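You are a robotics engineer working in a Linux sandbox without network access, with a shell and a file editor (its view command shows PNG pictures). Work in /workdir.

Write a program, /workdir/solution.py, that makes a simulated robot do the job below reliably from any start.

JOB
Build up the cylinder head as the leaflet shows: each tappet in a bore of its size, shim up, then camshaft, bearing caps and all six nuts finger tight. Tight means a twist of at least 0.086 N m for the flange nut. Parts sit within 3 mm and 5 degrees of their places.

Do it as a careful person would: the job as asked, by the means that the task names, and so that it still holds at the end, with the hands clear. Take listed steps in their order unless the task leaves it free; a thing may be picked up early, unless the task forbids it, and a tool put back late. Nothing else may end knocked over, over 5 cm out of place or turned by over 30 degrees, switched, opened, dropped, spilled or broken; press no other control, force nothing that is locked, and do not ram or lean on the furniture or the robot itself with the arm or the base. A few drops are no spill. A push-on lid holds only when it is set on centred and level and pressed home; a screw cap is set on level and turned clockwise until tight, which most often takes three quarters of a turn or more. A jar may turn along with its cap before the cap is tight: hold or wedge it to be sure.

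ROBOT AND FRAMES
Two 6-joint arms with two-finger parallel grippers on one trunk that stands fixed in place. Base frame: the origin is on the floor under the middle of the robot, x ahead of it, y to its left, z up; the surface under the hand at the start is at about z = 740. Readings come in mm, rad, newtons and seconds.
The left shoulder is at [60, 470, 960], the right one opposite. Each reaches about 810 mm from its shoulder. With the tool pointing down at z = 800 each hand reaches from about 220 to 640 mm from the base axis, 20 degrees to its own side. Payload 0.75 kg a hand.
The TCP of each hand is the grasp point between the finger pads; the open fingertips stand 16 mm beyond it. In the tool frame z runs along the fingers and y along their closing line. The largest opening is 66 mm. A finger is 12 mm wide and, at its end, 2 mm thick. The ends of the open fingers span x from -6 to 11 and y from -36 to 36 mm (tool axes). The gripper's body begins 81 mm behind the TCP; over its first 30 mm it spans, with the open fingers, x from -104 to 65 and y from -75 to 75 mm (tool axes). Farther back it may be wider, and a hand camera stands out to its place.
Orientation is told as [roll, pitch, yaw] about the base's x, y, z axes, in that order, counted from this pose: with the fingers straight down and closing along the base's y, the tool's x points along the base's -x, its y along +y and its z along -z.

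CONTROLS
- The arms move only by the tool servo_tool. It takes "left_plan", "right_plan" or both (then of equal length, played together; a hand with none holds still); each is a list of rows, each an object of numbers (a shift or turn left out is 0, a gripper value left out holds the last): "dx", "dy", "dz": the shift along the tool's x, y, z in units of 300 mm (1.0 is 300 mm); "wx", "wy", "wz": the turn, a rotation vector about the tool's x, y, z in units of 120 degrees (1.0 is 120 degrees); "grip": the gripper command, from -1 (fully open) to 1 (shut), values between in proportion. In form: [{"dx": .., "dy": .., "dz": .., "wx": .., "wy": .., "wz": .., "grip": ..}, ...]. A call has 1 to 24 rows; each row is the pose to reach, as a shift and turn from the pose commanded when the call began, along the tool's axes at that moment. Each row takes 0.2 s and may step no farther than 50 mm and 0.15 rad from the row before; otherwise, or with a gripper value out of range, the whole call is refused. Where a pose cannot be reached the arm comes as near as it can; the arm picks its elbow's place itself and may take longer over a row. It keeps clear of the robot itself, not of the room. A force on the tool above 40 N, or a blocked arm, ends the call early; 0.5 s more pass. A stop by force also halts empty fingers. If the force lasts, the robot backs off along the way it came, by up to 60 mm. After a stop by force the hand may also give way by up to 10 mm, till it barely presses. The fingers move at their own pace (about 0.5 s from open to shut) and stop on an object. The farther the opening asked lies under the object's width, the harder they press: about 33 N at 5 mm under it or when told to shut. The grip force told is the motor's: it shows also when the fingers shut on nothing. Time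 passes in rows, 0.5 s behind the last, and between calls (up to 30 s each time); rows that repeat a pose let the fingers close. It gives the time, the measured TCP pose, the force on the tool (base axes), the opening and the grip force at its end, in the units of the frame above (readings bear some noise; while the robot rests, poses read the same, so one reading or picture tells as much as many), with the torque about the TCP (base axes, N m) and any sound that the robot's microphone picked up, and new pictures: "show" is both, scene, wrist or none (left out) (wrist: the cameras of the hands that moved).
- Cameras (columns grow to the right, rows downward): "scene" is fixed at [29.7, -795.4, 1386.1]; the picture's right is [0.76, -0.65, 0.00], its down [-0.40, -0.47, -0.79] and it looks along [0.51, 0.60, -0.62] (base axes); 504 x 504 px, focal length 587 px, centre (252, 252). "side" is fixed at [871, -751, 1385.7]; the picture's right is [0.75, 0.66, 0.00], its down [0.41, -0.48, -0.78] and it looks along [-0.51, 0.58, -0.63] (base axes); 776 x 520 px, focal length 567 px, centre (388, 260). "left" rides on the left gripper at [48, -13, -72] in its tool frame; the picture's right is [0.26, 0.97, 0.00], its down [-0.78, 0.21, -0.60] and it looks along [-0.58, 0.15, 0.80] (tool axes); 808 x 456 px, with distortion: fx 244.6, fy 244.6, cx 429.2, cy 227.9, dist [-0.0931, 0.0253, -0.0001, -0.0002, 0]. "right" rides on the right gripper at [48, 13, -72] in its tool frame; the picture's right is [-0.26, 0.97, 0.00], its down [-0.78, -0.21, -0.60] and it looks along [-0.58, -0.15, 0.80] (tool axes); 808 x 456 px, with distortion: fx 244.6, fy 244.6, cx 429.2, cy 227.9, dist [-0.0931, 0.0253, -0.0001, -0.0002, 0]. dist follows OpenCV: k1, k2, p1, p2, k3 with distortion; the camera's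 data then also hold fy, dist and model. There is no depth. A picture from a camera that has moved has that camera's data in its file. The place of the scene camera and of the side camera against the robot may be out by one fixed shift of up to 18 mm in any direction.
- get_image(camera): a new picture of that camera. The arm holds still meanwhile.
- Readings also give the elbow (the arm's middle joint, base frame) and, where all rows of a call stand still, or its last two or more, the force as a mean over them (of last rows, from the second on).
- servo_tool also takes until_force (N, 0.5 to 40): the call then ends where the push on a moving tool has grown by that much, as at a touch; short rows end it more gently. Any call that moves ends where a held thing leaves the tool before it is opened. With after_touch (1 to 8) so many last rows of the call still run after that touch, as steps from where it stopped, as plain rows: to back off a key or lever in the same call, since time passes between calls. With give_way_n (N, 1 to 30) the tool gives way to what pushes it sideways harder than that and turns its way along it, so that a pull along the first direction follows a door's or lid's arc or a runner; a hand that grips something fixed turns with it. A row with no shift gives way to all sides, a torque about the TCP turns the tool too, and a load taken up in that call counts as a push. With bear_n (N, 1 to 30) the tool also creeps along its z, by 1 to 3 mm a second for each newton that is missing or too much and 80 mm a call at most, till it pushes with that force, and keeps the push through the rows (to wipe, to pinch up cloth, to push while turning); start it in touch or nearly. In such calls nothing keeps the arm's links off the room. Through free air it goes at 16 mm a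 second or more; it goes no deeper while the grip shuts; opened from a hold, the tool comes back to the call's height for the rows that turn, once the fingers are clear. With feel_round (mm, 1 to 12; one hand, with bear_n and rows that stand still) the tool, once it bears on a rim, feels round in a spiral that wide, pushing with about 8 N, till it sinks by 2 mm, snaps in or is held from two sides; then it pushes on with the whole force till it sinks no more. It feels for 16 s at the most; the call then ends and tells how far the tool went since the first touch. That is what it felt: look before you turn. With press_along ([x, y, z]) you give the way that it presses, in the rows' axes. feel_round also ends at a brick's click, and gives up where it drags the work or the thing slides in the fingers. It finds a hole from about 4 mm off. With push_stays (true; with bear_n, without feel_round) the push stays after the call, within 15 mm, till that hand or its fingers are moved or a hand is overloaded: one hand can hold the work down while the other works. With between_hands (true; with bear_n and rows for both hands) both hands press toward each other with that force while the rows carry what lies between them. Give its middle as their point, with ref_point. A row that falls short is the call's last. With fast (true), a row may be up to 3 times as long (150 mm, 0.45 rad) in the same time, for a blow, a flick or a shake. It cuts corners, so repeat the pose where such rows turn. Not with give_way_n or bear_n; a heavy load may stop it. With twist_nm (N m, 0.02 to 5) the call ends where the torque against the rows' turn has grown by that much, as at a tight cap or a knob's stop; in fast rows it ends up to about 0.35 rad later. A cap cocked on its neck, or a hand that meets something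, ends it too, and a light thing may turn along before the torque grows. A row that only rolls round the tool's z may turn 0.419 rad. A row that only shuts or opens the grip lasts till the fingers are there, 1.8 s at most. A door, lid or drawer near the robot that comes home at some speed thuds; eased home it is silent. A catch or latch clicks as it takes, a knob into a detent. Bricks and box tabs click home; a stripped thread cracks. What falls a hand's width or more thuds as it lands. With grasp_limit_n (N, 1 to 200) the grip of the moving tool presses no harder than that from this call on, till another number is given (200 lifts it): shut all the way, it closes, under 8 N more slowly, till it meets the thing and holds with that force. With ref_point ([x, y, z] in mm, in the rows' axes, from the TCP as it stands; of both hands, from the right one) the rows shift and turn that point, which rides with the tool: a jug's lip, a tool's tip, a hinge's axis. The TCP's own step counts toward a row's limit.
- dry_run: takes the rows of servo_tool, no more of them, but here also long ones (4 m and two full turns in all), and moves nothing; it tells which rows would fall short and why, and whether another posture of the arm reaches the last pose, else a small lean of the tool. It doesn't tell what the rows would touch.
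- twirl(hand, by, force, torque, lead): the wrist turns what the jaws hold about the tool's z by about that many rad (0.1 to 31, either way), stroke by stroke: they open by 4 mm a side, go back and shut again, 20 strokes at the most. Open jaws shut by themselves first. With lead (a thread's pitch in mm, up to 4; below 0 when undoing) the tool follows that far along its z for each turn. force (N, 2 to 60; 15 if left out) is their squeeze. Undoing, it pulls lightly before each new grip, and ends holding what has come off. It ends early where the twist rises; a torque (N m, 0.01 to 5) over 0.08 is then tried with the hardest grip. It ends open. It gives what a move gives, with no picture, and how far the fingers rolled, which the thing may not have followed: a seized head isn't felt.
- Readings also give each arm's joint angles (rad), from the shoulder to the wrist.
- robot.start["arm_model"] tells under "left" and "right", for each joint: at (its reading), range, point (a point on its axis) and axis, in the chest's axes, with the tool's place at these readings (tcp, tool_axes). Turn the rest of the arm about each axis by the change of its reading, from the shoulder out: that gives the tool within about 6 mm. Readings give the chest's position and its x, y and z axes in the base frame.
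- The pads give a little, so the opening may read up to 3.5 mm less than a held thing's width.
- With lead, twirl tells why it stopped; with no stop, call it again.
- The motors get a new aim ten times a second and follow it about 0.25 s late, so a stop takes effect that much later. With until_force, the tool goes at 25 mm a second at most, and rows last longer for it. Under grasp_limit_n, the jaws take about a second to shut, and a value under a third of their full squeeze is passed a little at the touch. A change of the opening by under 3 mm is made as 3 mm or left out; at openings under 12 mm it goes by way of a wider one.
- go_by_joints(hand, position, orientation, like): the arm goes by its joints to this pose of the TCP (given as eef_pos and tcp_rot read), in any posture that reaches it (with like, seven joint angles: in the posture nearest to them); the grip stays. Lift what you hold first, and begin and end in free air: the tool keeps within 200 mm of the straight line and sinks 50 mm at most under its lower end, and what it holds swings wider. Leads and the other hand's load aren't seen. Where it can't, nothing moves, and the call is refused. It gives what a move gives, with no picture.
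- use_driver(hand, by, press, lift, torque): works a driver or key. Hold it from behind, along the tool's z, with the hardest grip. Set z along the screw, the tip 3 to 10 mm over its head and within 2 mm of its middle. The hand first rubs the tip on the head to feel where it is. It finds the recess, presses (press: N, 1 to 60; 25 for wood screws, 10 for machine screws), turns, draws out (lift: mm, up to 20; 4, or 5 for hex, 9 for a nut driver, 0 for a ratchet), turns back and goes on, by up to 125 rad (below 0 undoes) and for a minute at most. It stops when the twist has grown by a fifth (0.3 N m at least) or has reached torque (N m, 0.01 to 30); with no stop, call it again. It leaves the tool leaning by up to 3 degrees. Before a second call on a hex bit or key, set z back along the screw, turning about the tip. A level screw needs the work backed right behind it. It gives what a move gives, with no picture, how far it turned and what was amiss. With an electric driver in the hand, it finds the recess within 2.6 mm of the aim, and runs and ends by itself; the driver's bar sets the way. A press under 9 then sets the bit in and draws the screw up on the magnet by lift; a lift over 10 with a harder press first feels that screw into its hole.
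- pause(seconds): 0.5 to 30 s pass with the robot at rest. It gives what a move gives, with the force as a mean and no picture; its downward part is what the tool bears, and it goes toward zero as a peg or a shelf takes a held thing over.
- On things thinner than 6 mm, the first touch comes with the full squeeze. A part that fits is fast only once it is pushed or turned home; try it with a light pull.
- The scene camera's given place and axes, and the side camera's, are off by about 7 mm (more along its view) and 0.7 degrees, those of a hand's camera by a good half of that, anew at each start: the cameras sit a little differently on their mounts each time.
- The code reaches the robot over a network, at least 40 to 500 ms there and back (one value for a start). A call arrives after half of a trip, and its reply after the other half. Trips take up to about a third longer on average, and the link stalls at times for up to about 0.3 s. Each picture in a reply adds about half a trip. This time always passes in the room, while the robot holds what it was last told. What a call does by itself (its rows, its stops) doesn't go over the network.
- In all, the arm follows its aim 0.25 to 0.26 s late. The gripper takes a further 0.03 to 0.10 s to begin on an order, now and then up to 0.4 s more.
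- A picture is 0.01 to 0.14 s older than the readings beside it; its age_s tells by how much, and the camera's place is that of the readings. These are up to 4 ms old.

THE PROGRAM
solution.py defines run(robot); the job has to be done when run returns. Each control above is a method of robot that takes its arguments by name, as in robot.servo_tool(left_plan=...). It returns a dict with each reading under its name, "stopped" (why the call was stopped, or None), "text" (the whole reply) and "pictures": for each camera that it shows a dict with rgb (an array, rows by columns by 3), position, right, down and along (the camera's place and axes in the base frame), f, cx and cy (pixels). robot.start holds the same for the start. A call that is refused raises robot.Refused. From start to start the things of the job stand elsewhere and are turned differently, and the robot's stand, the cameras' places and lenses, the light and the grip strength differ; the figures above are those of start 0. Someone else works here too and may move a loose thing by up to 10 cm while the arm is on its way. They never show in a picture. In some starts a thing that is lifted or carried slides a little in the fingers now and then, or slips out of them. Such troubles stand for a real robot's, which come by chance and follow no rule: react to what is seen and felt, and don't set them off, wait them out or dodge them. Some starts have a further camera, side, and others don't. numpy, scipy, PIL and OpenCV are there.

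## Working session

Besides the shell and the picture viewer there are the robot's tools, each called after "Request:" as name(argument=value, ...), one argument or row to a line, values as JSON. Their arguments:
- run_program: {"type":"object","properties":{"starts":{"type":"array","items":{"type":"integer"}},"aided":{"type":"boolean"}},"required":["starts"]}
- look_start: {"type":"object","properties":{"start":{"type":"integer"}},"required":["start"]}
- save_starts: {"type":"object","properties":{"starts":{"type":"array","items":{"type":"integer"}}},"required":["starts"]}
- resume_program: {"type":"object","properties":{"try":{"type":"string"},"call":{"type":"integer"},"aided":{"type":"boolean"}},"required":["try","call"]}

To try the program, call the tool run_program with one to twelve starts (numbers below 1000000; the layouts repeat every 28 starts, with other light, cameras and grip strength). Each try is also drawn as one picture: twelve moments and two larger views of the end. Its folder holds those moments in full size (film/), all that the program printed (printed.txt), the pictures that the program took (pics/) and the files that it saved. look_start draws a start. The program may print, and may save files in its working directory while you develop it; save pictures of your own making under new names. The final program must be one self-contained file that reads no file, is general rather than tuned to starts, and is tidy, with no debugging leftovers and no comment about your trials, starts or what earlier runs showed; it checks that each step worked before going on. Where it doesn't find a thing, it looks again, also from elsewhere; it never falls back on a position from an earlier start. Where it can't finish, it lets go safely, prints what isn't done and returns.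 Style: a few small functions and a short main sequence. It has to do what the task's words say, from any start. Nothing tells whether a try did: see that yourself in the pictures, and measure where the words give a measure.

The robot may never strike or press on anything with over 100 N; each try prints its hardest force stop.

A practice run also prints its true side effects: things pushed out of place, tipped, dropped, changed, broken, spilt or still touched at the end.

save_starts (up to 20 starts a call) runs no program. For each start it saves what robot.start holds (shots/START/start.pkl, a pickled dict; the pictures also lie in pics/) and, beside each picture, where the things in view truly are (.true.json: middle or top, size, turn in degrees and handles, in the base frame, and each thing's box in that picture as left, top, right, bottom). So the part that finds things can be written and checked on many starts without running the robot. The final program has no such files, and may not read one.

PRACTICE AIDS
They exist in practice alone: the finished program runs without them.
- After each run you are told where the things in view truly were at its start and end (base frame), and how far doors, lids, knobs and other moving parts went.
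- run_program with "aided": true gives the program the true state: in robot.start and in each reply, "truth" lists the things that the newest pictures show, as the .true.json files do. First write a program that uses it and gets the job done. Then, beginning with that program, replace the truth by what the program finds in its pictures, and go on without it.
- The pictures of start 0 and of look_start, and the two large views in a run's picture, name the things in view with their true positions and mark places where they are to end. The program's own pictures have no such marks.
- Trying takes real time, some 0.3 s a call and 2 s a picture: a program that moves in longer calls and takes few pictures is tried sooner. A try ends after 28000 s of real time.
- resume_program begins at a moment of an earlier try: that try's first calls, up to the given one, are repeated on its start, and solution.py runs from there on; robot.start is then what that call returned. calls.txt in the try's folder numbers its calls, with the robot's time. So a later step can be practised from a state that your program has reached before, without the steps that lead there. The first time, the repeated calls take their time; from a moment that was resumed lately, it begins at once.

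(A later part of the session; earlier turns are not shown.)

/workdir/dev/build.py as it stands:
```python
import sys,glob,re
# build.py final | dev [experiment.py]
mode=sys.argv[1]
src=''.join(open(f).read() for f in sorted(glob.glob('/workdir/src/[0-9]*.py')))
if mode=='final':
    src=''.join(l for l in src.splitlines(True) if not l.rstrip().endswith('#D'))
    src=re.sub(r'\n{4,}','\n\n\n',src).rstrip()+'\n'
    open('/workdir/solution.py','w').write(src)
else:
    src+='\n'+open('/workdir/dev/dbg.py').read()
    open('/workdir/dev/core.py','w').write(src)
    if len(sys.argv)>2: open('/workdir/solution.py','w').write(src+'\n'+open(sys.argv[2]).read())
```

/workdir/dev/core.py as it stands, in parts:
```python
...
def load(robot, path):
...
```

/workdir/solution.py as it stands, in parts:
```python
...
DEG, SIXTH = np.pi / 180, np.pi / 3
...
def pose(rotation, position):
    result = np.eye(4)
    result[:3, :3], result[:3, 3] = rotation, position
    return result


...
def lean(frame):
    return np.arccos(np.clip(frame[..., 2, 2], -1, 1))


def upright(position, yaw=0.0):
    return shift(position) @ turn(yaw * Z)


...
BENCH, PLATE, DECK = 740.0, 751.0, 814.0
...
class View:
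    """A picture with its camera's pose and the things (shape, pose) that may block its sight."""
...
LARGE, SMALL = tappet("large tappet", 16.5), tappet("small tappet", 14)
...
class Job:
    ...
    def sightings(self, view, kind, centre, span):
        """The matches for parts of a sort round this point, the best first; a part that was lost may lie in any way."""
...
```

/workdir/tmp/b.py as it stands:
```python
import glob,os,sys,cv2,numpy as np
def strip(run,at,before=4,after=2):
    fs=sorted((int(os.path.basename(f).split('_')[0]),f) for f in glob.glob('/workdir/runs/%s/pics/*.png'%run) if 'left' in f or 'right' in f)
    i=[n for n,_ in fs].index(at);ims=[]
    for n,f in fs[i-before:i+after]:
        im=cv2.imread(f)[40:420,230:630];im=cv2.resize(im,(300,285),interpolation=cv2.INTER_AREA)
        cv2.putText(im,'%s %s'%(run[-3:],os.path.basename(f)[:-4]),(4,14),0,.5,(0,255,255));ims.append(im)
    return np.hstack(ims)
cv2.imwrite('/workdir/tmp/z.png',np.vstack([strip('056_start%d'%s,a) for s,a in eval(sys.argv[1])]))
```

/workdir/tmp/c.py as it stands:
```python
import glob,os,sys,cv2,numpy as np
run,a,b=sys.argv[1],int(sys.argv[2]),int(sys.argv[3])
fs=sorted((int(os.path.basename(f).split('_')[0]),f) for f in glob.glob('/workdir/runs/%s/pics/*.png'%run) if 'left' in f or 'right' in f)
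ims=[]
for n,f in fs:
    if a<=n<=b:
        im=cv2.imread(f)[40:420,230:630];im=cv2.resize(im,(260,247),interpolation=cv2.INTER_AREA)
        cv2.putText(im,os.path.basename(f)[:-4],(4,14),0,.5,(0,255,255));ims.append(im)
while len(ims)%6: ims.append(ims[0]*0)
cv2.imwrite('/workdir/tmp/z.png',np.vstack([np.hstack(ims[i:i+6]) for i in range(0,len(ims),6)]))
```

```bash
cd /workdir && python3 dev/build.py final && wc -l solution.py && awk 'length>120' solution.py | wc -l; grep -c -E "trace\(|#D|keep\(|Spy|truth|open\(|pickle|versus" solution.py; diff tmp/final_056.py solution.py; cp solution.py tmp/final_057.py; cp -r src tmp/src_057; cat > tmp/a.py <<'E'
import sys;sys.path.insert(0,'/workdir')
from solution import *
import json,types
def vw(run,n):
    b='/workdir/runs/%s/pics/%s'%(run,n);j=json.load(open(b+'.json'));j['rgb']=cv2.imread(b+'.png')[...,::-1].copy()
    R=np.array([j['right'],j['down'],j['along']]).T;u,s,vt=np.linalg.svd(R)
    return View(j,pose(u@vt,j['position']))
J=types.SimpleNamespace(lost={SMALL.name},scene=types.SimpleNamespace(head=upright([550,-60,DECK],90*DEG)))
for n,px in (('253_left',(406,142)),('257_left',(400,154)),('292_left',(418,238)),('319_left',(385,142)),('472_left',(427,194))):
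    v=vw('056_start232',n);ray=v.camera[:3,:3]@np.r_[(np.array(px)-v.centre)/v.focal,1];c=v.camera[:3,3]+ray*(767-v.camera[2,3])/ray[2]
    m=Job.sightings(J,v,SMALL,c[:2],36)[0];print(n,m.count,round(m.share,2),round(np.degrees(lean(m.frame))))
E
dev/py ../tmp/a.py; df -h /workdir | tail -1
```

```text
1966 solution.py
0
0
1430a1431,1436
> def rank(kind, match):
>     """Low for a good match; as a tappet's plain foot also matches its top, one that shows the shim goes first."""
>     shim = kind in (LARGE, SMALL) and match.share > 0.75 and lean(match.frame) < 20 * DEG
>     return -match.grade - 8 * shim
> 
> 
1552c1558
<         return sorted(matches, key=lambda match: -match.grade)
---
>         return sorted(matches, key=lambda match: rank(kind, match))
253_left 77 0.88 2
257_left 85 0.94 2
292_left 57 0.95 89
319_left 67 0.82 175
472_left 60 0.91 179
/dev/vda        252G   29G   53G  36% /
```

Request:
run_program(
  starts=[236,237,238,239,240,241,242,243,244,245,246,247],
)

```text
start 236: the program ran to its end; ended at 2568 s after 1307 calls; force stops 0; side effects: none; picture: runs/057_start236/film.png
truly, at the start (base frame, mm): large tappet middle [539.0, 359.0, 757.0], turned -70.0 degrees; small tappet middle [562.0, 293.0, 757.0], turned -70.0 degrees; large tappet middle [504.0, 272.0, 757.0], turned -70.0 degrees; small tappet middle [597.0, 379.0, 757.0], turned -70.0 degrees; large tappet middle [480.0, 338.0, 757.0], turned -70.0 degrees; small tappet middle [621.0, 313.0, 757.0], turned -70.0 degrees; camshaft middle [413.0, 6.0, 780.0], turned -95.0 degrees; bearing cap middle [681.0, -296.0, 754.0], turned -122.0 degrees; bearing cap middle [650.0, -345.0, 754.0], turned -122.0 degrees; bearing cap middle [619.0, -394.0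, 754.0], turned -122.0 degrees; flange nut middle [615.0, -254.0, 750.0], turned -122.0 degrees; flange nut middle [576.0, -229.0, 750.0], turned -122.0 degrees; flange nut middle [584.0, -303.0, 750.0], turned -122.0 degrees; flange nut middle [545.0, -278.0, 750.0], turned -122.0 degrees; flange nut middle [553.0, -352.0, 750.0], turned -122.0 degrees; flange nut middle [514.0, -327.0, 750.0], turned -122.0 degrees
truly, at the end (base frame, mm): large tappet middle [600.0, 108.0, 811.0], turned -56.0 degrees; small tappet middle [600.0, -128.0, 811.0], turned -89.0 degrees; large tappet middle [600.0, -76.0, 811.0], turned -4.0 degrees; small tappet middle [600.0, 56.0, 811.0], turned -45.0 degrees; large tappet middle [600.0, 16.0, 811.0], turned 176.0 degrees; small tappet middle [600.0, -36.0, 811.0], turned -11.0 degrees; camshaft middle [600.0, 8.0, 842.0], turned -90.0 degrees; bearing cap middle [600.0, -102.0, 852.0], turned -90.0 degrees; bearing cap middle [600.0, -11.0, 852.0], turned -90.0 degrees; bearing cap middle [600.0, 81.0, 852.0], turned 90.0 degrees; flange nut middle [623.0, -10.0, 868.0], turned -165.0 degrees; flange nut middle [577.0, -102.0, 868.0], turned -176.0 degrees; flange nut middle [623.0, 82.0, 868.0], turned -64.0 degrees; flange nut middle [577.0, 82.0, 868.0], turned -61.0 degrees; flange nut middle [577.0, -10.0, 868.0], turned -175.0 degrees; red tappet tray middle [550.0, 326.0, 746.0], turned -70.0 degrees

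start 237: the program ran to its end; ended at 2601 s after 1238 calls; force stops 0; side effects: none; picture: runs/057_start237/film.png
truly, at the start (base frame, mm): large tappet middle [540.0, 319.0, 757.0], turned -125.0 degrees; small tappet middle [500.0, 261.0, 757.0], turned -125.0 degrees; large tappet middle [449.0, 297.0, 757.0], turned -125.0 degrees; small tappet middle [591.0, 283.0, 757.0], turned -125.0 degrees; large tappet middle [489.0, 354.0, 757.0], turned -125.0 degrees; small tappet middle [551.0, 226.0, 757.0], turned -125.0 degrees; camshaft middle [380.0, -94.0, 780.0], turned -100.0 degrees; bearing cap middle [551.0, -375.0, 754.0], turned -113.0 degrees; bearing cap middle [528.0, -429.0, 754.0], turned -113.0 degrees; bearing cap middle [505.0, -482.0, 754.0], turned -113.0 degrees; flange nut middle [478.0, -344.0, 750.0], turned -113.0 degrees; flange nut middle [436.0, -326.0, 750.0], turned -113.0 degrees; flange nut middle [455.0, -398.0, 750.0], turned -113.0 degrees; flange nut middle [413.0, -379.0, 750.0], turned -113.0 degrees; flange nut middle [432.0, -451.0, 750.0], turned -113.0 degrees; flange nut middle [390.0, -433.0, 750.0], turned -113.0 degrees
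truly, at the end (base frame, mm): large tappet middle [550.0, -34.0, 811.0], turned 134.0 degrees; small tappet middle [550.0, -86.0, 811.0], turned -8.0 degrees; large tappet middle [550.0, -126.0, 811.0], turned -157.0 degrees; small tappet middle [550.0, 6.0, 811.0], turned -139.0 degrees; large tappet middle [550.0, 58.0, 811.0], turned -95.0 degrees; small tappet middle [550.0, -178.0, 811.0], turned -41.0 degrees; camshaft middle [550.0, -41.0, 842.0], turned -90.0 degrees; bearing cap middle [550.0, -151.0, 852.0], turned -90.0 degrees; bearing cap middle [550.0, -61.0, 852.0], turned -90.0 degrees; bearing cap middle [550.0, 31.0, 852.0], turned -90.0 degrees; flange nut middle [573.0, -152.0, 868.0], turned -178.0 degrees; flange nut middle [573.0, -60.0, 868.0], turned -7.0 degrees; flange nut middle [527.0, -152.0, 868.0], turned 21.0 degrees; flange nut middle [573.0, 32.0, 868.0], turned -176.0 degrees; flange nut middle [527.0, 32.0, 868.0], turned -9.0 degrees; flange nut middle [527.0, -60.0, 868.0], turned 32.0 degrees

start 238: the program ran to its end; ended at 2981 s after 1288 calls; force stops 0; side effects: none; picture: runs/057_start238/film.png
truly, at the start (base frame, mm): large tappet middle [611.0, 257.0, 757.0], turned -74.0 degrees; small tappet middle [631.0, 189.0, 757.0], turned -74.0 degrees; large tappet middle [571.0, 172.0, 757.0], turned -74.0 degrees; small tappet middle [670.0, 274.0, 757.0], turned -74.0 degrees; large tappet middle [551.0, 239.0, 757.0], turned -74.0 degrees; small tappet middle [690.0, 207.0, 757.0], turned -74.0 degrees; camshaft middle [430.0, -67.0, 780.0], turned -90.0 degrees; bearing cap middle [545.0, -381.0, 754.0], turned -89.0 degrees; bearing cap middle [546.0, -439.0, 754.0], turned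 -89.0 degrees; bearing cap middle [547.0, -497.0, 754.0], turned -89.0 degrees; flange nut middle [466.0, -382.0, 750.0], turned -89.0 degrees; flange nut middle [420.0, -383.0, 750.0], turned -89.0 degrees; flange nut middle [467.0, -440.0, 750.0], turned -89.0 degrees; flange nut middle [421.0, -441.0, 750.0], turned -89.0 degrees; flange nut middle [468.0, -498.0, 750.0], turned -89.0 degrees; flange nut middle [422.0, -499.0, 750.0], turned -89.0 degrees
truly, at the end (base frame, mm): large tappet middle [600.0, 8.0, 811.0], turned -72.0 degrees; small tappet middle [600.0, -228.0, 811.0], turned -2.0 degrees; large tappet middle [600.0, -176.0, 811.0], turned -7.0 degrees; small tappet middle [600.0, -44.0, 811.0], turned -22.0 degrees; large tappet middle [600.0, -84.0, 811.0], turned -22.0 degrees; small tappet middle [600.0, -136.0, 811.0], turned -66.0 degrees; camshaft middle [600.0, -91.0, 842.0], turned -90.0 degrees; bearing cap middle [600.0, -202.0, 852.0], turned -90.0 degrees; bearing cap middle [600.0, -110.0, 852.0], turned -90.0 degrees; bearing cap middle [600.0, -17.0, 852.0], turned 90.0 degrees; flange nut middle [623.0, -202.0, 868.0], turned -22.0 degrees; flange nut middle [623.0, -110.0, 868.0], turned -1.0 degrees; flange nut middle [623.0, -18.0, 868.0], turned -111.0 degrees; flange nut middle [577.0, -202.0, 868.0], turned 8.0 degrees; flange nut middle [577.0, -110.0, 868.0], turned 29.0 degrees; flange nut middle [577.0, -18.0, 868.0], turned -121.0 degrees

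start 239: the program ran to its end; ended at 2472 s after 1219 calls; force stops 0; side effects: none; picture: runs/057_start239/film.png
truly, at the start (base frame, mm): large tappet middle [527.0, 367.0, 757.0], turned -111.0 degrees; small tappet middle [502.0, 301.0, 757.0], turned -111.0 degrees; large tappet middle [444.0, 324.0, 757.0], turned -111.0 degrees; small tappet middle [585.0, 345.0, 757.0], turned -111.0 degrees; large tappet middle [469.0, 389.0, 757.0], turned -111.0 degrees; small tappet middle [560.0, 279.0, 757.0], turned -111.0 degrees; camshaft middle [352.0, 42.0, 780.0], turned -93.0 degrees; bearing cap middle [569.0, -260.0, 754.0], turned -94.0 degrees; bearing cap middle [565.0, -318.0, 754.0], turned -94.0 degrees; bearing cap middle [561.0, -376.0, 754.0], turned -94.0 degrees; flange nut middle [491.0, -254.0, 750.0], turned -94.0 degrees; flange nut middle [445.0, -251.0, 750.0], turned -94.0 degrees; flange nut middle [486.0, -312.0, 750.0], turned -94.0 degrees; flange nut middle [440.0, -308.0, 750.0], turned -94.0 degrees; flange nut middle [482.0, -370.0, 750.0], turned -94.0 degrees; flange nut middle [436.0, -366.0, 750.0], turned -94.0 degrees
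truly, at the end (base frame, mm): large tappet middle [500.0, 66.0, 811.0], turned -113.0 degrees; small tappet middle [500.0, 14.0, 811.0], turned -128.0 degrees; large tappet middle [500.0, -26.0, 811.0], turned 136.0 degrees; small tappet middle [500.0, 106.0, 811.0], turned -8.0 degrees; large tappet middle [500.0, 158.0, 811.0], turned -32.0 degrees; small tappet middle [500.0, -78.0, 811.0], turned -114.0 degrees; camshaft middle [500.0, 58.0, 842.0], turned -90.0 degrees; bearing cap middle [500.0, -53.0, 852.0], turned -90.0 degrees; bearing cap middle [500.0, 40.0, 852.0], turned -90.0 degrees; bearing cap middle [500.0, 131.0, 852.0], turned -90.0 degrees; flange nut middle [523.0, -52.0, 868.0], turned 9.0 degrees; flange nut middle [523.0, 40.0, 868.0], turned 9.0 degrees; flange nut middle [523.0, 132.0, 868.0], turned -10.0 degrees; flange nut middle [477.0, -52.0, 868.0], turned -171.0 degrees; flange nut middle [477.0, 132.0, 868.0], turned 18.0 degrees; flange nut middle [477.0, 40.0, 868.0], turned -172.0 degrees

start 240: the program ran to its end; ended at 2593 s after 1248 calls; force stops 0; side effects: none; picture: runs/057_start240/film.png
truly, at the start (base frame, mm): large tappet middle [451.0, 213.0, 757.0], turned -72.0 degrees; small tappet middle [473.0, 147.0, 757.0], turned -72.0 degrees; large tappet middle [415.0, 127.0, 757.0], turned -72.0 degrees; small tappet middle [510.0, 233.0, 757.0], turned -72.0 degrees; large tappet middle [393.0, 194.0, 757.0], turned -72.0 degrees; small tappet middle [532.0, 166.0, 757.0], turned -72.0 degrees; camshaft middle [392.0, -115.0, 780.0], turned -86.0 degrees; bearing cap middle [533.0, -384.0, 754.0], turned -78.0 degrees; bearing cap middle [545.0, -441.0, 754.0], turned -78.0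 degrees; bearing cap middle [557.0, -498.0, 754.0], turned -78.0 degrees; flange nut middle [456.0, -400.0, 750.0], turned -78.0 degrees; flange nut middle [411.0, -410.0, 750.0], turned -78.0 degrees; flange nut middle [468.0, -457.0, 750.0], turned -78.0 degrees; flange nut middle [423.0, -466.0, 750.0], turned -78.0 degrees; flange nut middle [479.0, -514.0, 750.0], turned -78.0 degrees; flange nut middle [434.0, -523.0, 750.0], turned -78.0 degrees
truly, at the end (base frame, mm): large tappet middle [550.0, -84.0, 811.0], turned -46.0 degrees; small tappet middle [550.0, -228.0, 811.0], turned -42.0 degrees; large tappet middle [550.0, -176.0, 811.0], turned -177.0 degrees; small tappet middle [550.0, -44.0, 811.0], turned -165.0 degrees; large tappet middle [550.0, 8.0, 811.0], turned -22.0 degrees; small tappet middle [550.0, -136.0, 811.0], turned -140.0 degrees; camshaft middle [550.0, -92.0, 842.0], turned -90.0 degrees; bearing cap middle [549.0, -202.0, 852.0], turned -90.0 degrees; bearing cap middle [550.0, -110.0, 852.0], turned -91.0 degrees; bearing cap middle [550.0, -18.0, 852.0], turned -90.0 degrees; flange nut middle [573.0, -202.0, 868.0], turned 59.0 degrees; flange nut middle [573.0, -110.0, 868.0], turned 89.0 degrees; flange nut middle [573.0, -18.0, 868.0], turned -111.0 degrees; flange nut middle [527.0, -202.0, 868.0], turned 149.0 degrees; flange nut middle [527.0, -110.0, 868.0], turned 58.0 degrees; flange nut middle [527.0, -18.0, 868.0], turned 59.0 degrees

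start 241: the program ran to its end; ended at 2325 s after 1187 calls; force stops 0; side effects: none; picture: runs/057_start241/film.png
truly, at the start (base frame, mm): large tappet middle [489.0, 373.0, 757.0], turned -105.0 degrees; small tappet middle [470.0, 305.0, 757.0], turned -105.0 degrees; large tappet middle [410.0, 322.0, 757.0], turned -105.0 degrees; small tappet middle [548.0, 356.0, 757.0], turned -105.0 degrees; large tappet middle [429.0, 389.0, 757.0], turned -105.0 degrees; small tappet middle [530.0, 289.0, 757.0], turned -105.0 degrees; camshaft middle [338.0, 2.0, 780.0], turned -101.0 degrees; bearing cap middle [478.0, -288.0, 754.0], turned -93.0 degrees; bearing cap middle [475.0, -346.0, 754.0], turned -93.0 degrees; bearing cap middle [472.0, -404.0, 754.0], turned -93.0 degrees; flange nut middle [399.0, -284.0, 750.0], turned -93.0 degrees; flange nut middle [353.0, -281.0, 750.0], turned -93.0 degrees; flange nut middle [396.0, -342.0, 750.0], turned -93.0 degrees; flange nut middle [350.0, -339.0, 750.0], turned -93.0 degrees; flange nut middle [393.0, -400.0, 750.0], turned -93.0 degrees; flange nut middle [347.0, -397.0, 750.0], turned -93.0 degrees
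truly, at the end (base frame, mm): large tappet middle [500.0, 16.0, 811.0], turned -85.0 degrees; small tappet middle [500.0, -36.0, 811.0], turned 30.0 degrees; large tappet middle [500.0, -76.0, 811.0], turned 143.0 degrees; small tappet middle [500.0, 56.0, 811.0], turned -129.0 degrees; large tappet middle [500.0, 108.0, 811.0], turned -16.0 degrees; small tappet middle [500.0, -128.0, 811.0], turned -20.0 degrees; camshaft middle [500.0, 9.0, 842.0], turned -90.0 degrees; bearing cap middle [500.0, -103.0, 852.0], turned -90.0 degrees; bearing cap middle [500.0, -10.0, 852.0], turned 89.0 degrees; bearing cap middle [500.0, 82.0, 852.0], turned -90.0 degrees; flange nut middle [523.0, -102.0, 868.0], turned -172.0 degrees; flange nut middle [523.0, -10.0, 868.0], turned -10.0 degrees; flange nut middle [523.0, 82.0, 868.0], turned -165.0 degrees; flange nut middle [477.0, -102.0, 868.0], turned 18.0 degrees; flange nut middle [477.0, -10.0, 868.0], turned 99.0 degrees; flange nut middle [477.0, 82.0, 868.0], turned -152.0 degrees

start 242: the program ran to its end; ended at 2310 s after 1152 calls; force stops 0; side effects: none; picture: runs/057_start242/film.png
truly, at the start (base frame, mm): large tappet middle [597.0, 357.0, 757.0], turned -121.0 degrees; small tappet middle [561.0, 297.0, 757.0], turned -121.0 degrees; large tappet middle [508.0, 329.0, 757.0], turned -121.0 degrees; small tappet middle [650.0, 325.0, 757.0], turned -121.0 degrees; large tappet middle [544.0, 389.0, 757.0], turned -121.0 degrees; small tappet middle [614.0, 265.0, 757.0], turned -121.0 degrees; camshaft middle [351.0, -32.0, 780.0], turned -89.0 degrees; bearing cap middle [631.0, -287.0, 754.0], turned -96.0 degrees; bearing cap middle [626.0, -345.0, 754.0],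 turned -96.0 degrees; bearing cap middle [620.0, -402.0, 754.0], turned -96.0 degrees; flange nut middle [553.0, -279.0, 750.0], turned -96.0 degrees; flange nut middle [507.0, -275.0, 750.0], turned -96.0 degrees; flange nut middle [547.0, -337.0, 750.0], turned -96.0 degrees; flange nut middle [501.0, -333.0, 750.0], turned -96.0 degrees; flange nut middle [541.0, -395.0, 750.0], turned -96.0 degrees; flange nut middle [496.0, -390.0, 750.0], turned -96.0 degrees
truly, at the end (base frame, mm): large tappet middle [550.0, 16.0, 811.0], turned -127.0 degrees; small tappet middle [550.0, -36.0, 811.0], turned -130.0 degrees; large tappet middle [550.0, -76.0, 811.0], turned 133.0 degrees; small tappet middle [550.0, 56.0, 811.0], turned -147.0 degrees; large tappet middle [550.0, 108.0, 811.0], turned 119.0 degrees; small tappet middle [550.0, -128.0, 811.0], turned -98.0 degrees; camshaft middle [550.0, 9.0, 842.0], turned -90.0 degrees; bearing cap middle [550.0, -102.0, 852.0], turned -90.0 degrees; bearing cap middle [550.0, -10.0, 852.0], turned -90.0 degrees; bearing cap middle [550.0, 82.0, 852.0], turned 90.0 degrees; flange nut middle [573.0, -102.0, 868.0], turned -105.0 degrees; flange nut middle [573.0, -10.0, 868.0], turned 8.0 degrees; flange nut middle [573.0, 82.0, 868.0], turned -102.0 degrees; flange nut middle [527.0, -102.0, 868.0], turned 5.0 degrees; flange nut middle [527.0, 82.0, 868.0], turned -121.0 degrees; flange nut middle [527.0, -10.0, 868.0], turned 5.0 degrees

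start 243: the program ran to its end; ended at 2767 s after 1167 calls; force stops 0; side effects: none; picture: runs/057_start243/film.png
truly, at the start (base frame, mm): large tappet middle [399.0, 314.0, 757.0], turned -96.0 degrees; small tappet middle [392.0, 245.0, 757.0], turned -96.0 degrees; large tappet middle [330.0, 251.0, 757.0], turned -96.0 degrees; small tappet middle [460.0, 308.0, 757.0], turned -96.0 degrees; large tappet middle [337.0, 321.0, 757.0], turned -96.0 degrees; small tappet middle [453.0, 239.0, 757.0], turned -96.0 degrees; camshaft middle [285.0, -55.0, 780.0], turned -89.0 degrees; bearing cap middle [568.0, -344.0, 754.0], turned -82.0 degrees; bearing cap middle [576.0, -402.0, 754.0], turned -82.0 degrees; bearing cap middle [584.0, -459.0, 754.0], turned -82.0 degrees; flange nut middle [490.0, -355.0, 750.0], turned -82.0 degrees; flange nut middle [444.0, -361.0, 750.0], turned -82.0 degrees; flange nut middle [498.0, -412.0, 750.0], turned -82.0 degrees; flange nut middle [452.0, -419.0, 750.0], turned -82.0 degrees; flange nut middle [506.0, -470.0, 750.0], turned -82.0 degrees; flange nut middle [460.0, -476.0, 750.0], turned -82.0 degrees
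truly, at the end (base frame, mm): large tappet middle [450.0, -34.0, 811.0], turned 124.0 degrees; small tappet middle [450.0, -86.0, 811.0], turned 99.0 degrees; large tappet middle [450.0, -126.0, 811.0], turned -91.0 degrees; small tappet middle [450.0, 6.0, 811.0], turned 40.0 degrees; large tappet middle [450.0, 58.0, 811.0], turned 30.0 degrees; small tappet middle [450.0, -178.0, 811.0], turned -10.0 degrees; camshaft middle [450.0, -42.0, 842.0], turned -90.0 degrees; bearing cap middle [450.0, -151.0, 852.0], turned -90.0 degrees; bearing cap middle [450.0, -61.0, 852.0], turned -90.0 degrees; bearing cap middle [450.0, 31.0, 852.0], turned -90.0 degrees; flange nut middle [473.0, -152.0, 868.0], turned -93.0 degrees; flange nut middle [473.0, -60.0, 868.0], turned -172.0 degrees; flange nut middle [473.0, 32.0, 868.0], turned -101.0 degrees; flange nut middle [427.0, -152.0, 868.0], turned 19.0 degrees; flange nut middle [427.0, -60.0, 868.0], turned -72.0 degrees; flange nut middle [427.0, 32.0, 868.0], turned 67.0 degrees

start 244: the program ran to its end; ended at 2301 s after 1160 calls; force stops 0; side effects: none; picture: runs/057_start244/film.png
truly, at the start (base frame, mm): large tappet middle [428.0, 262.0, 757.0], turned -67.0 degrees; small tappet middle [455.0, 197.0, 757.0], turned -67.0 degrees; large tappet middle [398.0, 174.0, 757.0], turned -67.0 degrees; small tappet middle [485.0, 286.0, 757.0], turned -67.0 degrees; large tappet middle [371.0, 238.0, 757.0], turned -67.0 degrees; small tappet middle [512.0, 221.0, 757.0], turned -67.0 degrees; camshaft middle [340.0, -72.0, 780.0], turned -82.0 degrees; bearing cap middle [456.0, -324.0, 754.0], turned -59.0 degrees; bearing cap middle [486.0, -374.0, 754.0], turned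 -59.0 degrees; bearing cap middle [515.0, -424.0, 754.0], turned -59.0 degrees; flange nut middle [388.0, -364.0, 750.0], turned -59.0 degrees; flange nut middle [348.0, -388.0, 750.0], turned -59.0 degrees; flange nut middle [418.0, -414.0, 750.0], turned -59.0 degrees; flange nut middle [378.0, -438.0, 750.0], turned -59.0 degrees; flange nut middle [447.0, -464.0, 750.0], turned -59.0 degrees; flange nut middle [408.0, -487.0, 750.0], turned -59.0 degrees
truly, at the end (base frame, mm): large tappet middle [500.0, 8.0, 811.0], turned -17.0 degrees; small tappet middle [500.0, -228.0, 811.0], turned -147.0 degrees; large tappet middle [500.0, -176.0, 811.0], turned -142.0 degrees; small tappet middle [500.0, -44.0, 811.0], turned -31.0 degrees; large tappet middle [500.0, -84.0, 811.0], turned -5.0 degrees; small tappet middle [500.0, -136.0, 811.0], turned -158.0 degrees; camshaft middle [500.0, -91.0, 842.0], turned -90.0 degrees; bearing cap middle [500.0, -201.0, 852.0], turned 90.0 degrees; bearing cap middle [500.0, -110.0, 852.0], turned -90.0 degrees; bearing cap middle [500.0, -18.0, 852.0], turned -90.0 degrees; flange nut middle [523.0, -202.0, 868.0], turned 159.0 degrees; flange nut middle [523.0, -18.0, 868.0], turned 159.0 degrees; flange nut middle [523.0, -110.0, 868.0], turned 132.0 degrees; flange nut middle [477.0, -202.0, 868.0], turned 20.0 degrees; flange nut middle [477.0, -110.0, 868.0], turned -142.0 degrees; flange nut middle [477.0, -18.0, 868.0], turned 160.0 degrees

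start 245: the program ran to its end; ended at 2624 s after 1332 calls; force stops 0; side effects: none; picture: runs/057_start245/film.png
truly, at the start (base frame, mm): large tappet middle [633.0, 400.0, 757.0], turned -96.0 degrees; small tappet middle [625.0, 331.0, 757.0], turned -96.0 degrees; large tappet middle [564.0, 338.0, 757.0], turned -96.0 degrees; small tappet middle [695.0, 393.0, 757.0], turned -96.0 degrees; large tappet middle [572.0, 407.0, 757.0], turned -96.0 degrees; small tappet middle [687.0, 324.0, 757.0], turned -96.0 degrees; camshaft middle [464.0, 7.0, 780.0], turned -91.0 degrees; bearing cap middle [610.0, -254.0, 754.0], turned -101.0 degrees; bearing cap middle [599.0, -311.0, 754.0], turned -101.0 degrees; bearing cap middle [588.0, -368.0, 754.0], turned -101.0 degrees; flange nut middle [533.0, -239.0, 750.0], turned -101.0 degrees; flange nut middle [488.0, -230.0, 750.0], turned -101.0 degrees; flange nut middle [522.0, -296.0, 750.0], turned -101.0 degrees; flange nut middle [477.0, -287.0, 750.0], turned -101.0 degrees; flange nut middle [511.0, -353.0, 750.0], turned -101.0 degrees; flange nut middle [466.0, -344.0, 750.0], turned -101.0 degrees
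truly, at the end (base frame, mm): large tappet middle [600.0, 66.0, 811.0], turned -112.0 degrees; small tappet middle [600.0, -78.0, 811.0], turned -114.0 degrees; large tappet middle [600.0, -26.0, 811.0], turned 175.0 degrees; small tappet middle [600.0, 106.0, 811.0], turned -119.0 degrees; large tappet middle [600.0, 158.0, 811.0], turned 150.0 degrees; small tappet middle [600.0, 14.0, 811.0], turned -116.0 degrees; camshaft middle [600.0, 59.0, 842.0], turned -90.0 degrees; bearing cap middle [600.0, -52.0, 852.0], turned -91.0 degrees; bearing cap middle [600.0, 39.0, 852.0], turned 90.0 degrees; bearing cap middle [600.0, 132.0, 852.0], turned 90.0 degrees; flange nut middle [623.0, -52.0, 868.0], turned -48.0 degrees; flange nut middle [623.0, 40.0, 868.0], turned -69.0 degrees; flange nut middle [623.0, 132.0, 868.0], turned 0.0 degrees; flange nut middle [577.0, -52.0, 868.0], turned -178.0 degrees; flange nut middle [577.0, 132.0, 868.0], turned 51.0 degrees; flange nut middle [577.0, 40.0, 868.0], turned 179.0 degrees

start 246: the program ran to its end; ended at 2442 s after 1252 calls; force stops 0; side effects: none; picture: runs/057_start246/film.png
truly, at the start (base frame, mm): large tappet middle [466.0, 200.0, 757.0], turned -80.0 degrees; small tappet middle [478.0, 131.0, 757.0], turned -80.0 degrees; large tappet middle [417.0, 120.0, 757.0], turned -80.0 degrees; small tappet middle [527.0, 211.0, 757.0], turned -80.0 degrees; large tappet middle [405.0, 189.0, 757.0], turned -80.0 degrees; small tappet middle [539.0, 142.0, 757.0], turned -80.0 degrees; camshaft middle [284.0, -102.0, 780.0], turned -87.0 degrees; bearing cap middle [553.0, -355.0, 754.0], turned -92.0 degrees; bearing cap middle [551.0, -413.0, 754.0], turned -92.0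 degrees; bearing cap middle [549.0, -471.0, 754.0], turned -92.0 degrees; flange nut middle [474.0, -352.0, 750.0], turned -92.0 degrees; flange nut middle [428.0, -351.0, 750.0], turned -92.0 degrees; flange nut middle [472.0, -410.0, 750.0], turned -92.0 degrees; flange nut middle [426.0, -409.0, 750.0], turned -92.0 degrees; flange nut middle [470.0, -468.0, 750.0], turned -92.0 degrees; flange nut middle [424.0, -467.0, 750.0], turned -92.0 degrees
truly, at the end (base frame, mm): large tappet middle [450.0, 8.0, 811.0], turned -83.0 degrees; small tappet middle [450.0, -228.0, 811.0], turned -83.0 degrees; large tappet middle [450.0, -176.0, 811.0], turned 172.0 degrees; small tappet middle [450.0, -44.0, 811.0], turned 177.0 degrees; large tappet middle [450.0, -84.0, 811.0], turned -36.0 degrees; small tappet middle [450.0, -136.0, 811.0], turned -99.0 degrees; camshaft middle [450.0, -92.0, 842.0], turned -90.0 degrees; bearing cap middle [450.0, -203.0, 852.0], turned -90.0 degrees; bearing cap middle [450.0, -110.0, 852.0], turned -90.0 degrees; bearing cap middle [449.0, -19.0, 852.0], turned -90.0 degrees; flange nut middle [473.0, -202.0, 868.0], turned 34.0 degrees; flange nut middle [473.0, -110.0, 868.0], turned 94.0 degrees; flange nut middle [473.0, -18.0, 868.0], turned -155.0 degrees; flange nut middle [427.0, -202.0, 868.0], turned 25.0 degrees; flange nut middle [427.0, -18.0, 868.0], turned -165.0 degrees; flange nut middle [427.0, -110.0, 868.0], turned 84.0 degrees

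start 247: the program ran to its end; ended at 2373 s after 1220 calls; force stops 1, the hardest at 40 N; side effects: none; picture: runs/057_start247/film.png
truly, at the start (base frame, mm): large tappet middle [658.0, 279.0, 757.0], turned -128.0 degrees; small tappet middle [615.0, 224.0, 757.0], turned -128.0 degrees; large tappet middle [566.0, 262.0, 757.0], turned -128.0 degrees; small tappet middle [707.0, 241.0, 757.0], turned -128.0 degrees; large tappet middle [609.0, 317.0, 757.0], turned -128.0 degrees; small tappet middle [664.0, 186.0, 757.0], turned -128.0 degrees; camshaft middle [434.0, -86.0, 780.0], turned -92.0 degrees; bearing cap middle [647.0, -371.0, 754.0], turned -102.0 degrees; bearing cap middle [634.0, -427.0, 754.0], turned -102.0 degrees; bearing cap middle [622.0, -484.0, 754.0], turned -102.0 degrees; flange nut middle [570.0, -354.0, 750.0], turned -102.0 degrees; flange nut middle [525.0, -344.0, 750.0], turned -102.0 degrees; flange nut middle [557.0, -410.0, 750.0], turned -102.0 degrees; flange nut middle [512.0, -400.0, 750.0], turned -102.0 degrees; flange nut middle [545.0, -467.0, 750.0], turned -102.0 degrees; flange nut middle [500.0, -457.0, 750.0], turned -102.0 degrees
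truly, at the end (base frame, mm): large tappet middle [600.0, -34.0, 811.0], turned -138.0 degrees; small tappet middle [600.0, -86.0, 811.0], turned -124.0 degrees; large tappet middle [600.0, -126.0, 811.0], turned -66.0 degrees; small tappet middle [600.0, 6.0, 811.0], turned -157.0 degrees; large tappet middle [600.0, 58.0, 811.0], turned 143.0 degrees; small tappet middle [600.0, -178.0, 811.0], turned -89.0 degrees; camshaft middle [600.0, -42.0, 842.0], turned -90.0 degrees; bearing cap middle [600.0, -152.0, 852.0], turned -91.0 degrees; bearing cap middle [600.0, -61.0, 852.0], turned -90.0 degrees; bearing cap middle [600.0, 31.0, 852.0], turned 90.0 degrees; flange nut middle [623.0, -152.0, 868.0], turned -2.0 degrees; flange nut middle [623.0, -60.0, 868.0], turned 0.0 degrees; flange nut middle [577.0, -152.0, 868.0], turned -13.0 degrees; flange nut middle [623.0, 32.0, 868.0], turned 9.0 degrees; flange nut middle [577.0, 32.0, 868.0], turned -122.0 degrees; flange nut middle [577.0, -60.0, 868.0], turned -2.0 degrees
```

```bash
cd /workdir && cmp solution.py tmp/final_057.py && cmp solution.py runs/057_start236/solution.py && echo same; cat runs/057_*/printed.txt | wc -l; grep -v -E '^[0-9]+ [0-9.]+ s (servo_tool|get_image|go_by_joints)$' runs/057_*/calls.txt | cut -c1-220; cat > tmp/a.py <<'E'
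import glob,json,os,numpy as np,itertools
heads={236:(600,-10),237:(550,-60),238:(600,-110),239:(500,40),240:(550,-110),241:(500,-10),242:(550,-10),243:(450,-60),244:(500,-110),245:(600,40),246:(450,-110),247:(600,-60)}
for d in sorted(glob.glob('/workdir/runs/057_*')):
    rows=[];h=np.array(heads[int(d[-3:])])
    for f in glob.glob(d+'/pics/*.json'):
        b=os.path.basename(f)[:-5]; n,c=b.split('_')[:2]
        if c in('left','right'):
            j=json.load(open(f));R=np.array([j['right'],j['down'],j['along']]).T
            s=1 if c=='left' else -1
            Rt=np.array([[0.26*s,.97,0],[-.78,.21*s,-.6],[-.58,.15*s,.8]]).T
            T=R@np.linalg.inv(Rt); tcp=np.array(j['position'])-T@[48,-13*s,-72]
            rows.append((int(n),c,tcp))
    rows.sort(key=lambda r:r[0])
    def tag(r):
        n,c,p=r
        over=abs(p[0]-h[0])<60 and abs(p[1]-h[1])<175
        if over and p[2]<950: return 'H'
        if p[2]<880: return 'p'
        return 'S'
    out=[]
    for k,g in itertools.groupby(rows,tag):
        g=list(g)
        if g[0][0]>42: out.append('%s%d'%(k,len(g))+('@%d'%g[0][0] if k=='S' or d.endswith('236') else ''))
    print(d[-3:],' '.join(out))
E
python3 tmp/a.py
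```

```text
same
0
236 p4@71 H12@88 p4@168 H5@184 p4@210 H5@225 p4@251 H15@267 p4@359 H12@378 p4@447 H5@463 p8@485 H9@517 S1@553 p1@557 S1@560 p5@564 H5@584 p4@609 H5@624 p11@652 H5@697 p4@727 H7@740 p4@827 H7@841 p11@932 H7@973 p4@1061 H7@1076 p4@1169 H7@1183 p4@1270 H7@1284
237 p4 H19 p4 H5 p4 H5 p4 H12 p4 H12 p4 H12 p8 H9 S1@538 p4 H5 p4 H5 p11 H5 p4 H7 p4 H7 p5 H7 p4 H7 p4 H7 p4 H7
238 p4 H19 p4 H14 p4 H5 p4 H12 p4 H12 p4 H12 p8 H9 S1@589 p4 H5 p4 H5 p11 H5 p2 S1@740 p5 H7 p4 H7 p4 H10 p4 H7 p5 H7 p5 H7
239 p4 H5 p4 H5 p4 H5 p4 H12 p4 H12 p4 H5 p8 H9 S1@437 p4 H5 p4 H5 p11 S1@586 p5 H5 p4 H7 p4 H7 p11 H7 p4 H7 p4 H7 p4 H7
240 p4 H5 p4 H5 p4 H5 p4 H12 p1 S1@269 p5 H12 p4 H12 p8 H9 S1@470 p4 H5 p4 H5 p4 H7 p4 H7 p5 H7 p5 H19 p5 H7 p5 H7 p5 H7
241 p4 H5 p4 H5 p4 H5 p4 H12 p4 H12 p4 H12 p8 H9 S1@464 p4 H5 p4 H5 p11 H5 p4 H7 p5 H7 p4 H10 p4 H7 p4 H7 p4 H7
242 p4 H5 p4 H5 p4 H5 p4 H12 p4 H12 p4 H5 p8 H9 S1@454 p4 H5 p4 H6 p11 H5 p4 H7 p4 H7 p4 H10 p4 H7 p4 H7 p4 H7
243 p4 H12 p4 H5 p4 H5 p4 H12 p4 H12 p4 H12 p8 H9 S1@499 p4 H5 p4 H5 p4 H5 p2 S1@626 p5 H7 p4 H7 p4 H7 p4 H7 p4 H7 p4 H7
244 p4 H12 p4 H5 p4 H5 p4 H12 p4 H12 p4 H12 p8 H9 S1@476 p3 S1@494 p5 H5 p4 H5 p4 H5 p4 H7 p4 H7 p4 H7 p4 H7 p5 H7 p4 H7
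245 p4 H5 p4 H5 p4 H5 p4 H12 p4 H5 p4 H5 p8 H9 S1@396 p4 H5 p11 H5 p11 H5 p5 H7 p4 H12 p6 H15 p13 H7 p4 H7 p4 H7 p11 H7
246 p4 H5 p4 H5 p4 H5 p4 H12 p4 H12 p4 S1@350 p1 S1@355 p8 S1@397 p19 H12 p8 H9 S1@590 p4 H5 p4 H5 p4 H5 p5 H7 p4 H7 p4 H7 p4 H7 p4 H7 p4 H7
247 p4 H12 p4 H5 p4 H5 p4 H12 p4 H12 p4 H5 p8 H9 S1@502 p4 H5 p4 H5 p11 H5 p4 H7 p4 H7 p4 H11 p4 H7 p4 H7 p4 H10
```

View /workdir/runs/057_start236/film.png

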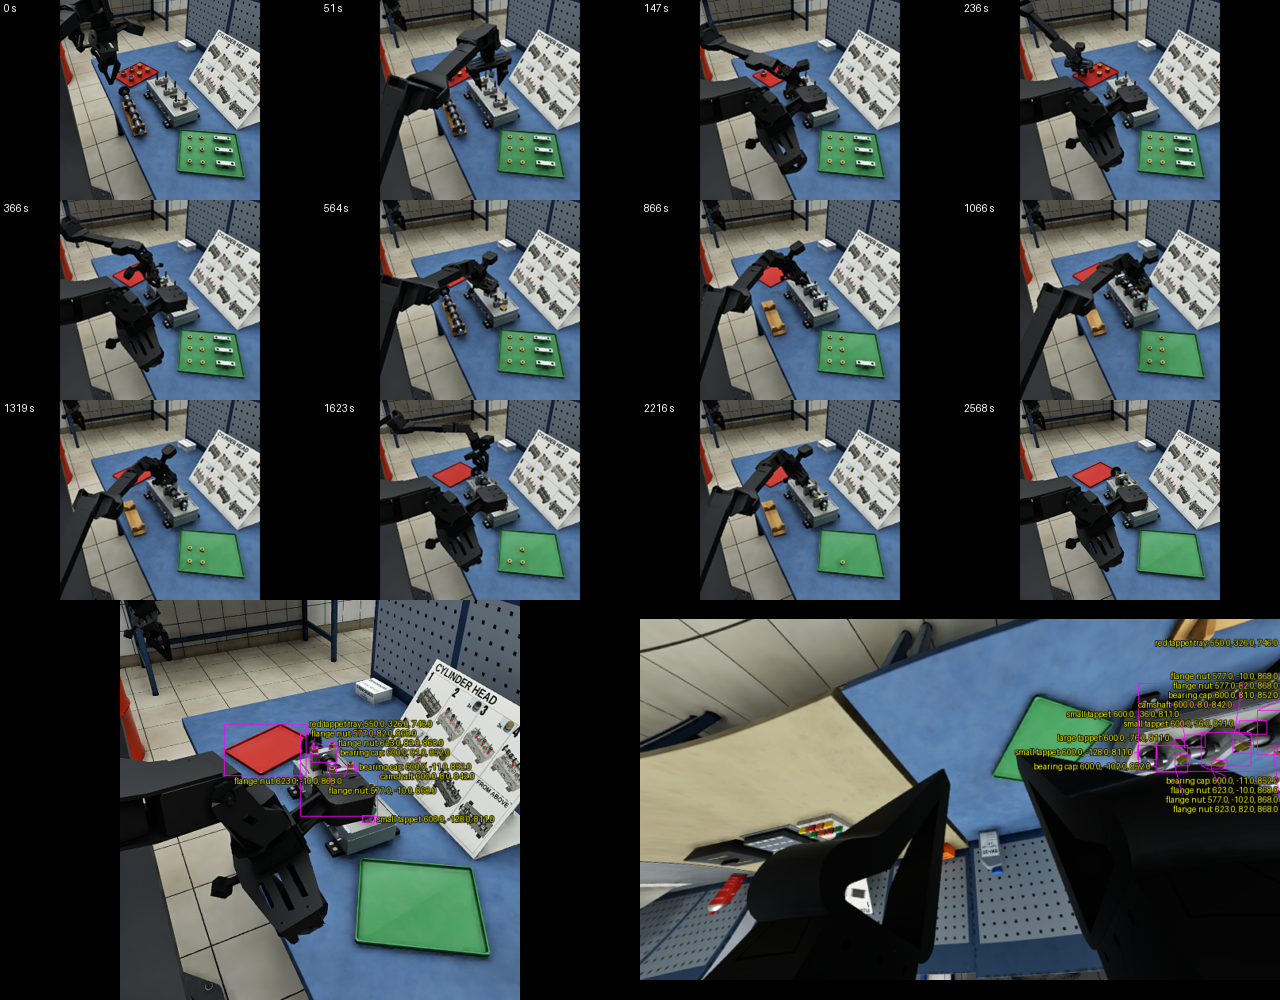

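```bash
cd /workdir && cat > tmp/d.py <<'E'
import glob,os,json,cv2,numpy as np,itertools
def pics(run): return sorted((int(os.path.basename(f).split('_')[0]),f) for f in glob.glob('/workdir/runs/%s/pics/*.png'%run) if 'left' in f or 'right' in f)
fs=pics('057_start236');ns=[n for n,_ in fs]
sel=[fs[ns.index(n)-1] for n in (827,1169,1270)]+[fs[-1]]
ims=[]
for n,f in sel:
    im=cv2.imread(f);cv2.putText(im,os.path.basename(f),(4,14),0,.5,(0,255,255));ims.append(im[:330])
top=np.vstack([np.hstack(ims[:2]),np.hstack(ims[2:])])
film=[cv2.resize(cv2.imread(f)[160:330,190:360],(404,404),interpolation=cv2.INTER_CUBIC) for f in sorted(glob.glob('/workdir/runs/057_start236/film/*.png'))[7:11]]
cv2.imwrite('/workdir/tmp/a.png',np.vstack([top,np.hstack(film)]))
heads={236:(600,-10),237:(550,-60),238:(600,-110),239:(500,40),240:(550,-110),241:(500,-10),242:(550,-10),243:(450,-60),244:(500,-110),245:(600,40),246:(450,-110),247:(600,-60)}
out=[]
for s,h in heads.items():
    rows=[]
    for n,f in pics('057_start%d'%s):
        j=json.load(open(f[:-3]+'json'));R=np.array([j['right'],j['down'],j['along']]).T;w=1 if 'left' in f else -1
        T=R@np.linalg.inv(np.array([[0.26*w,.97,0],[-.78,.21*w,-.6],[-.58,.15*w,.8]]).T);p=np.array(j['position'])-T@[48,-13*w,-72]
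        if n>45: rows.append((abs(p[0]-h[0])<60 and abs(p[1]-h[1])<175 and p[2]<950,f))
    lasts=[list(g)[-1][1] for k,g in itertools.groupby(rows,lambda r:r[0]) if k][:6]
    r=np.hstack([cv2.resize(cv2.imread(f)[90:300,325:535],(140,140),interpolation=cv2.INTER_AREA) for f in lasts]);cv2.putText(r,str(s),(2,14),0,.55,(255,0,255),2);out.append(np.pad(r,((0,4),(0,10),(0,0))))
cv2.imwrite('/workdir/tmp/b.png',np.vstack([np.hstack(out[i:i+2]) for i in range(0,12,2)]))
E
python3 tmp/d.py; sed -i "s/056_start/057_start/; s/(300,285)/(200,190)/" tmp/b.py; python3 tmp/b.py "[(236,560),(238,740),(239,586),(240,269),(243,626),(244,494),(246,350)]"; cp tmp/z.png tmp/c.png; python3 tmp/c.py 057_start246 355 480
```

```text
(no output)
```

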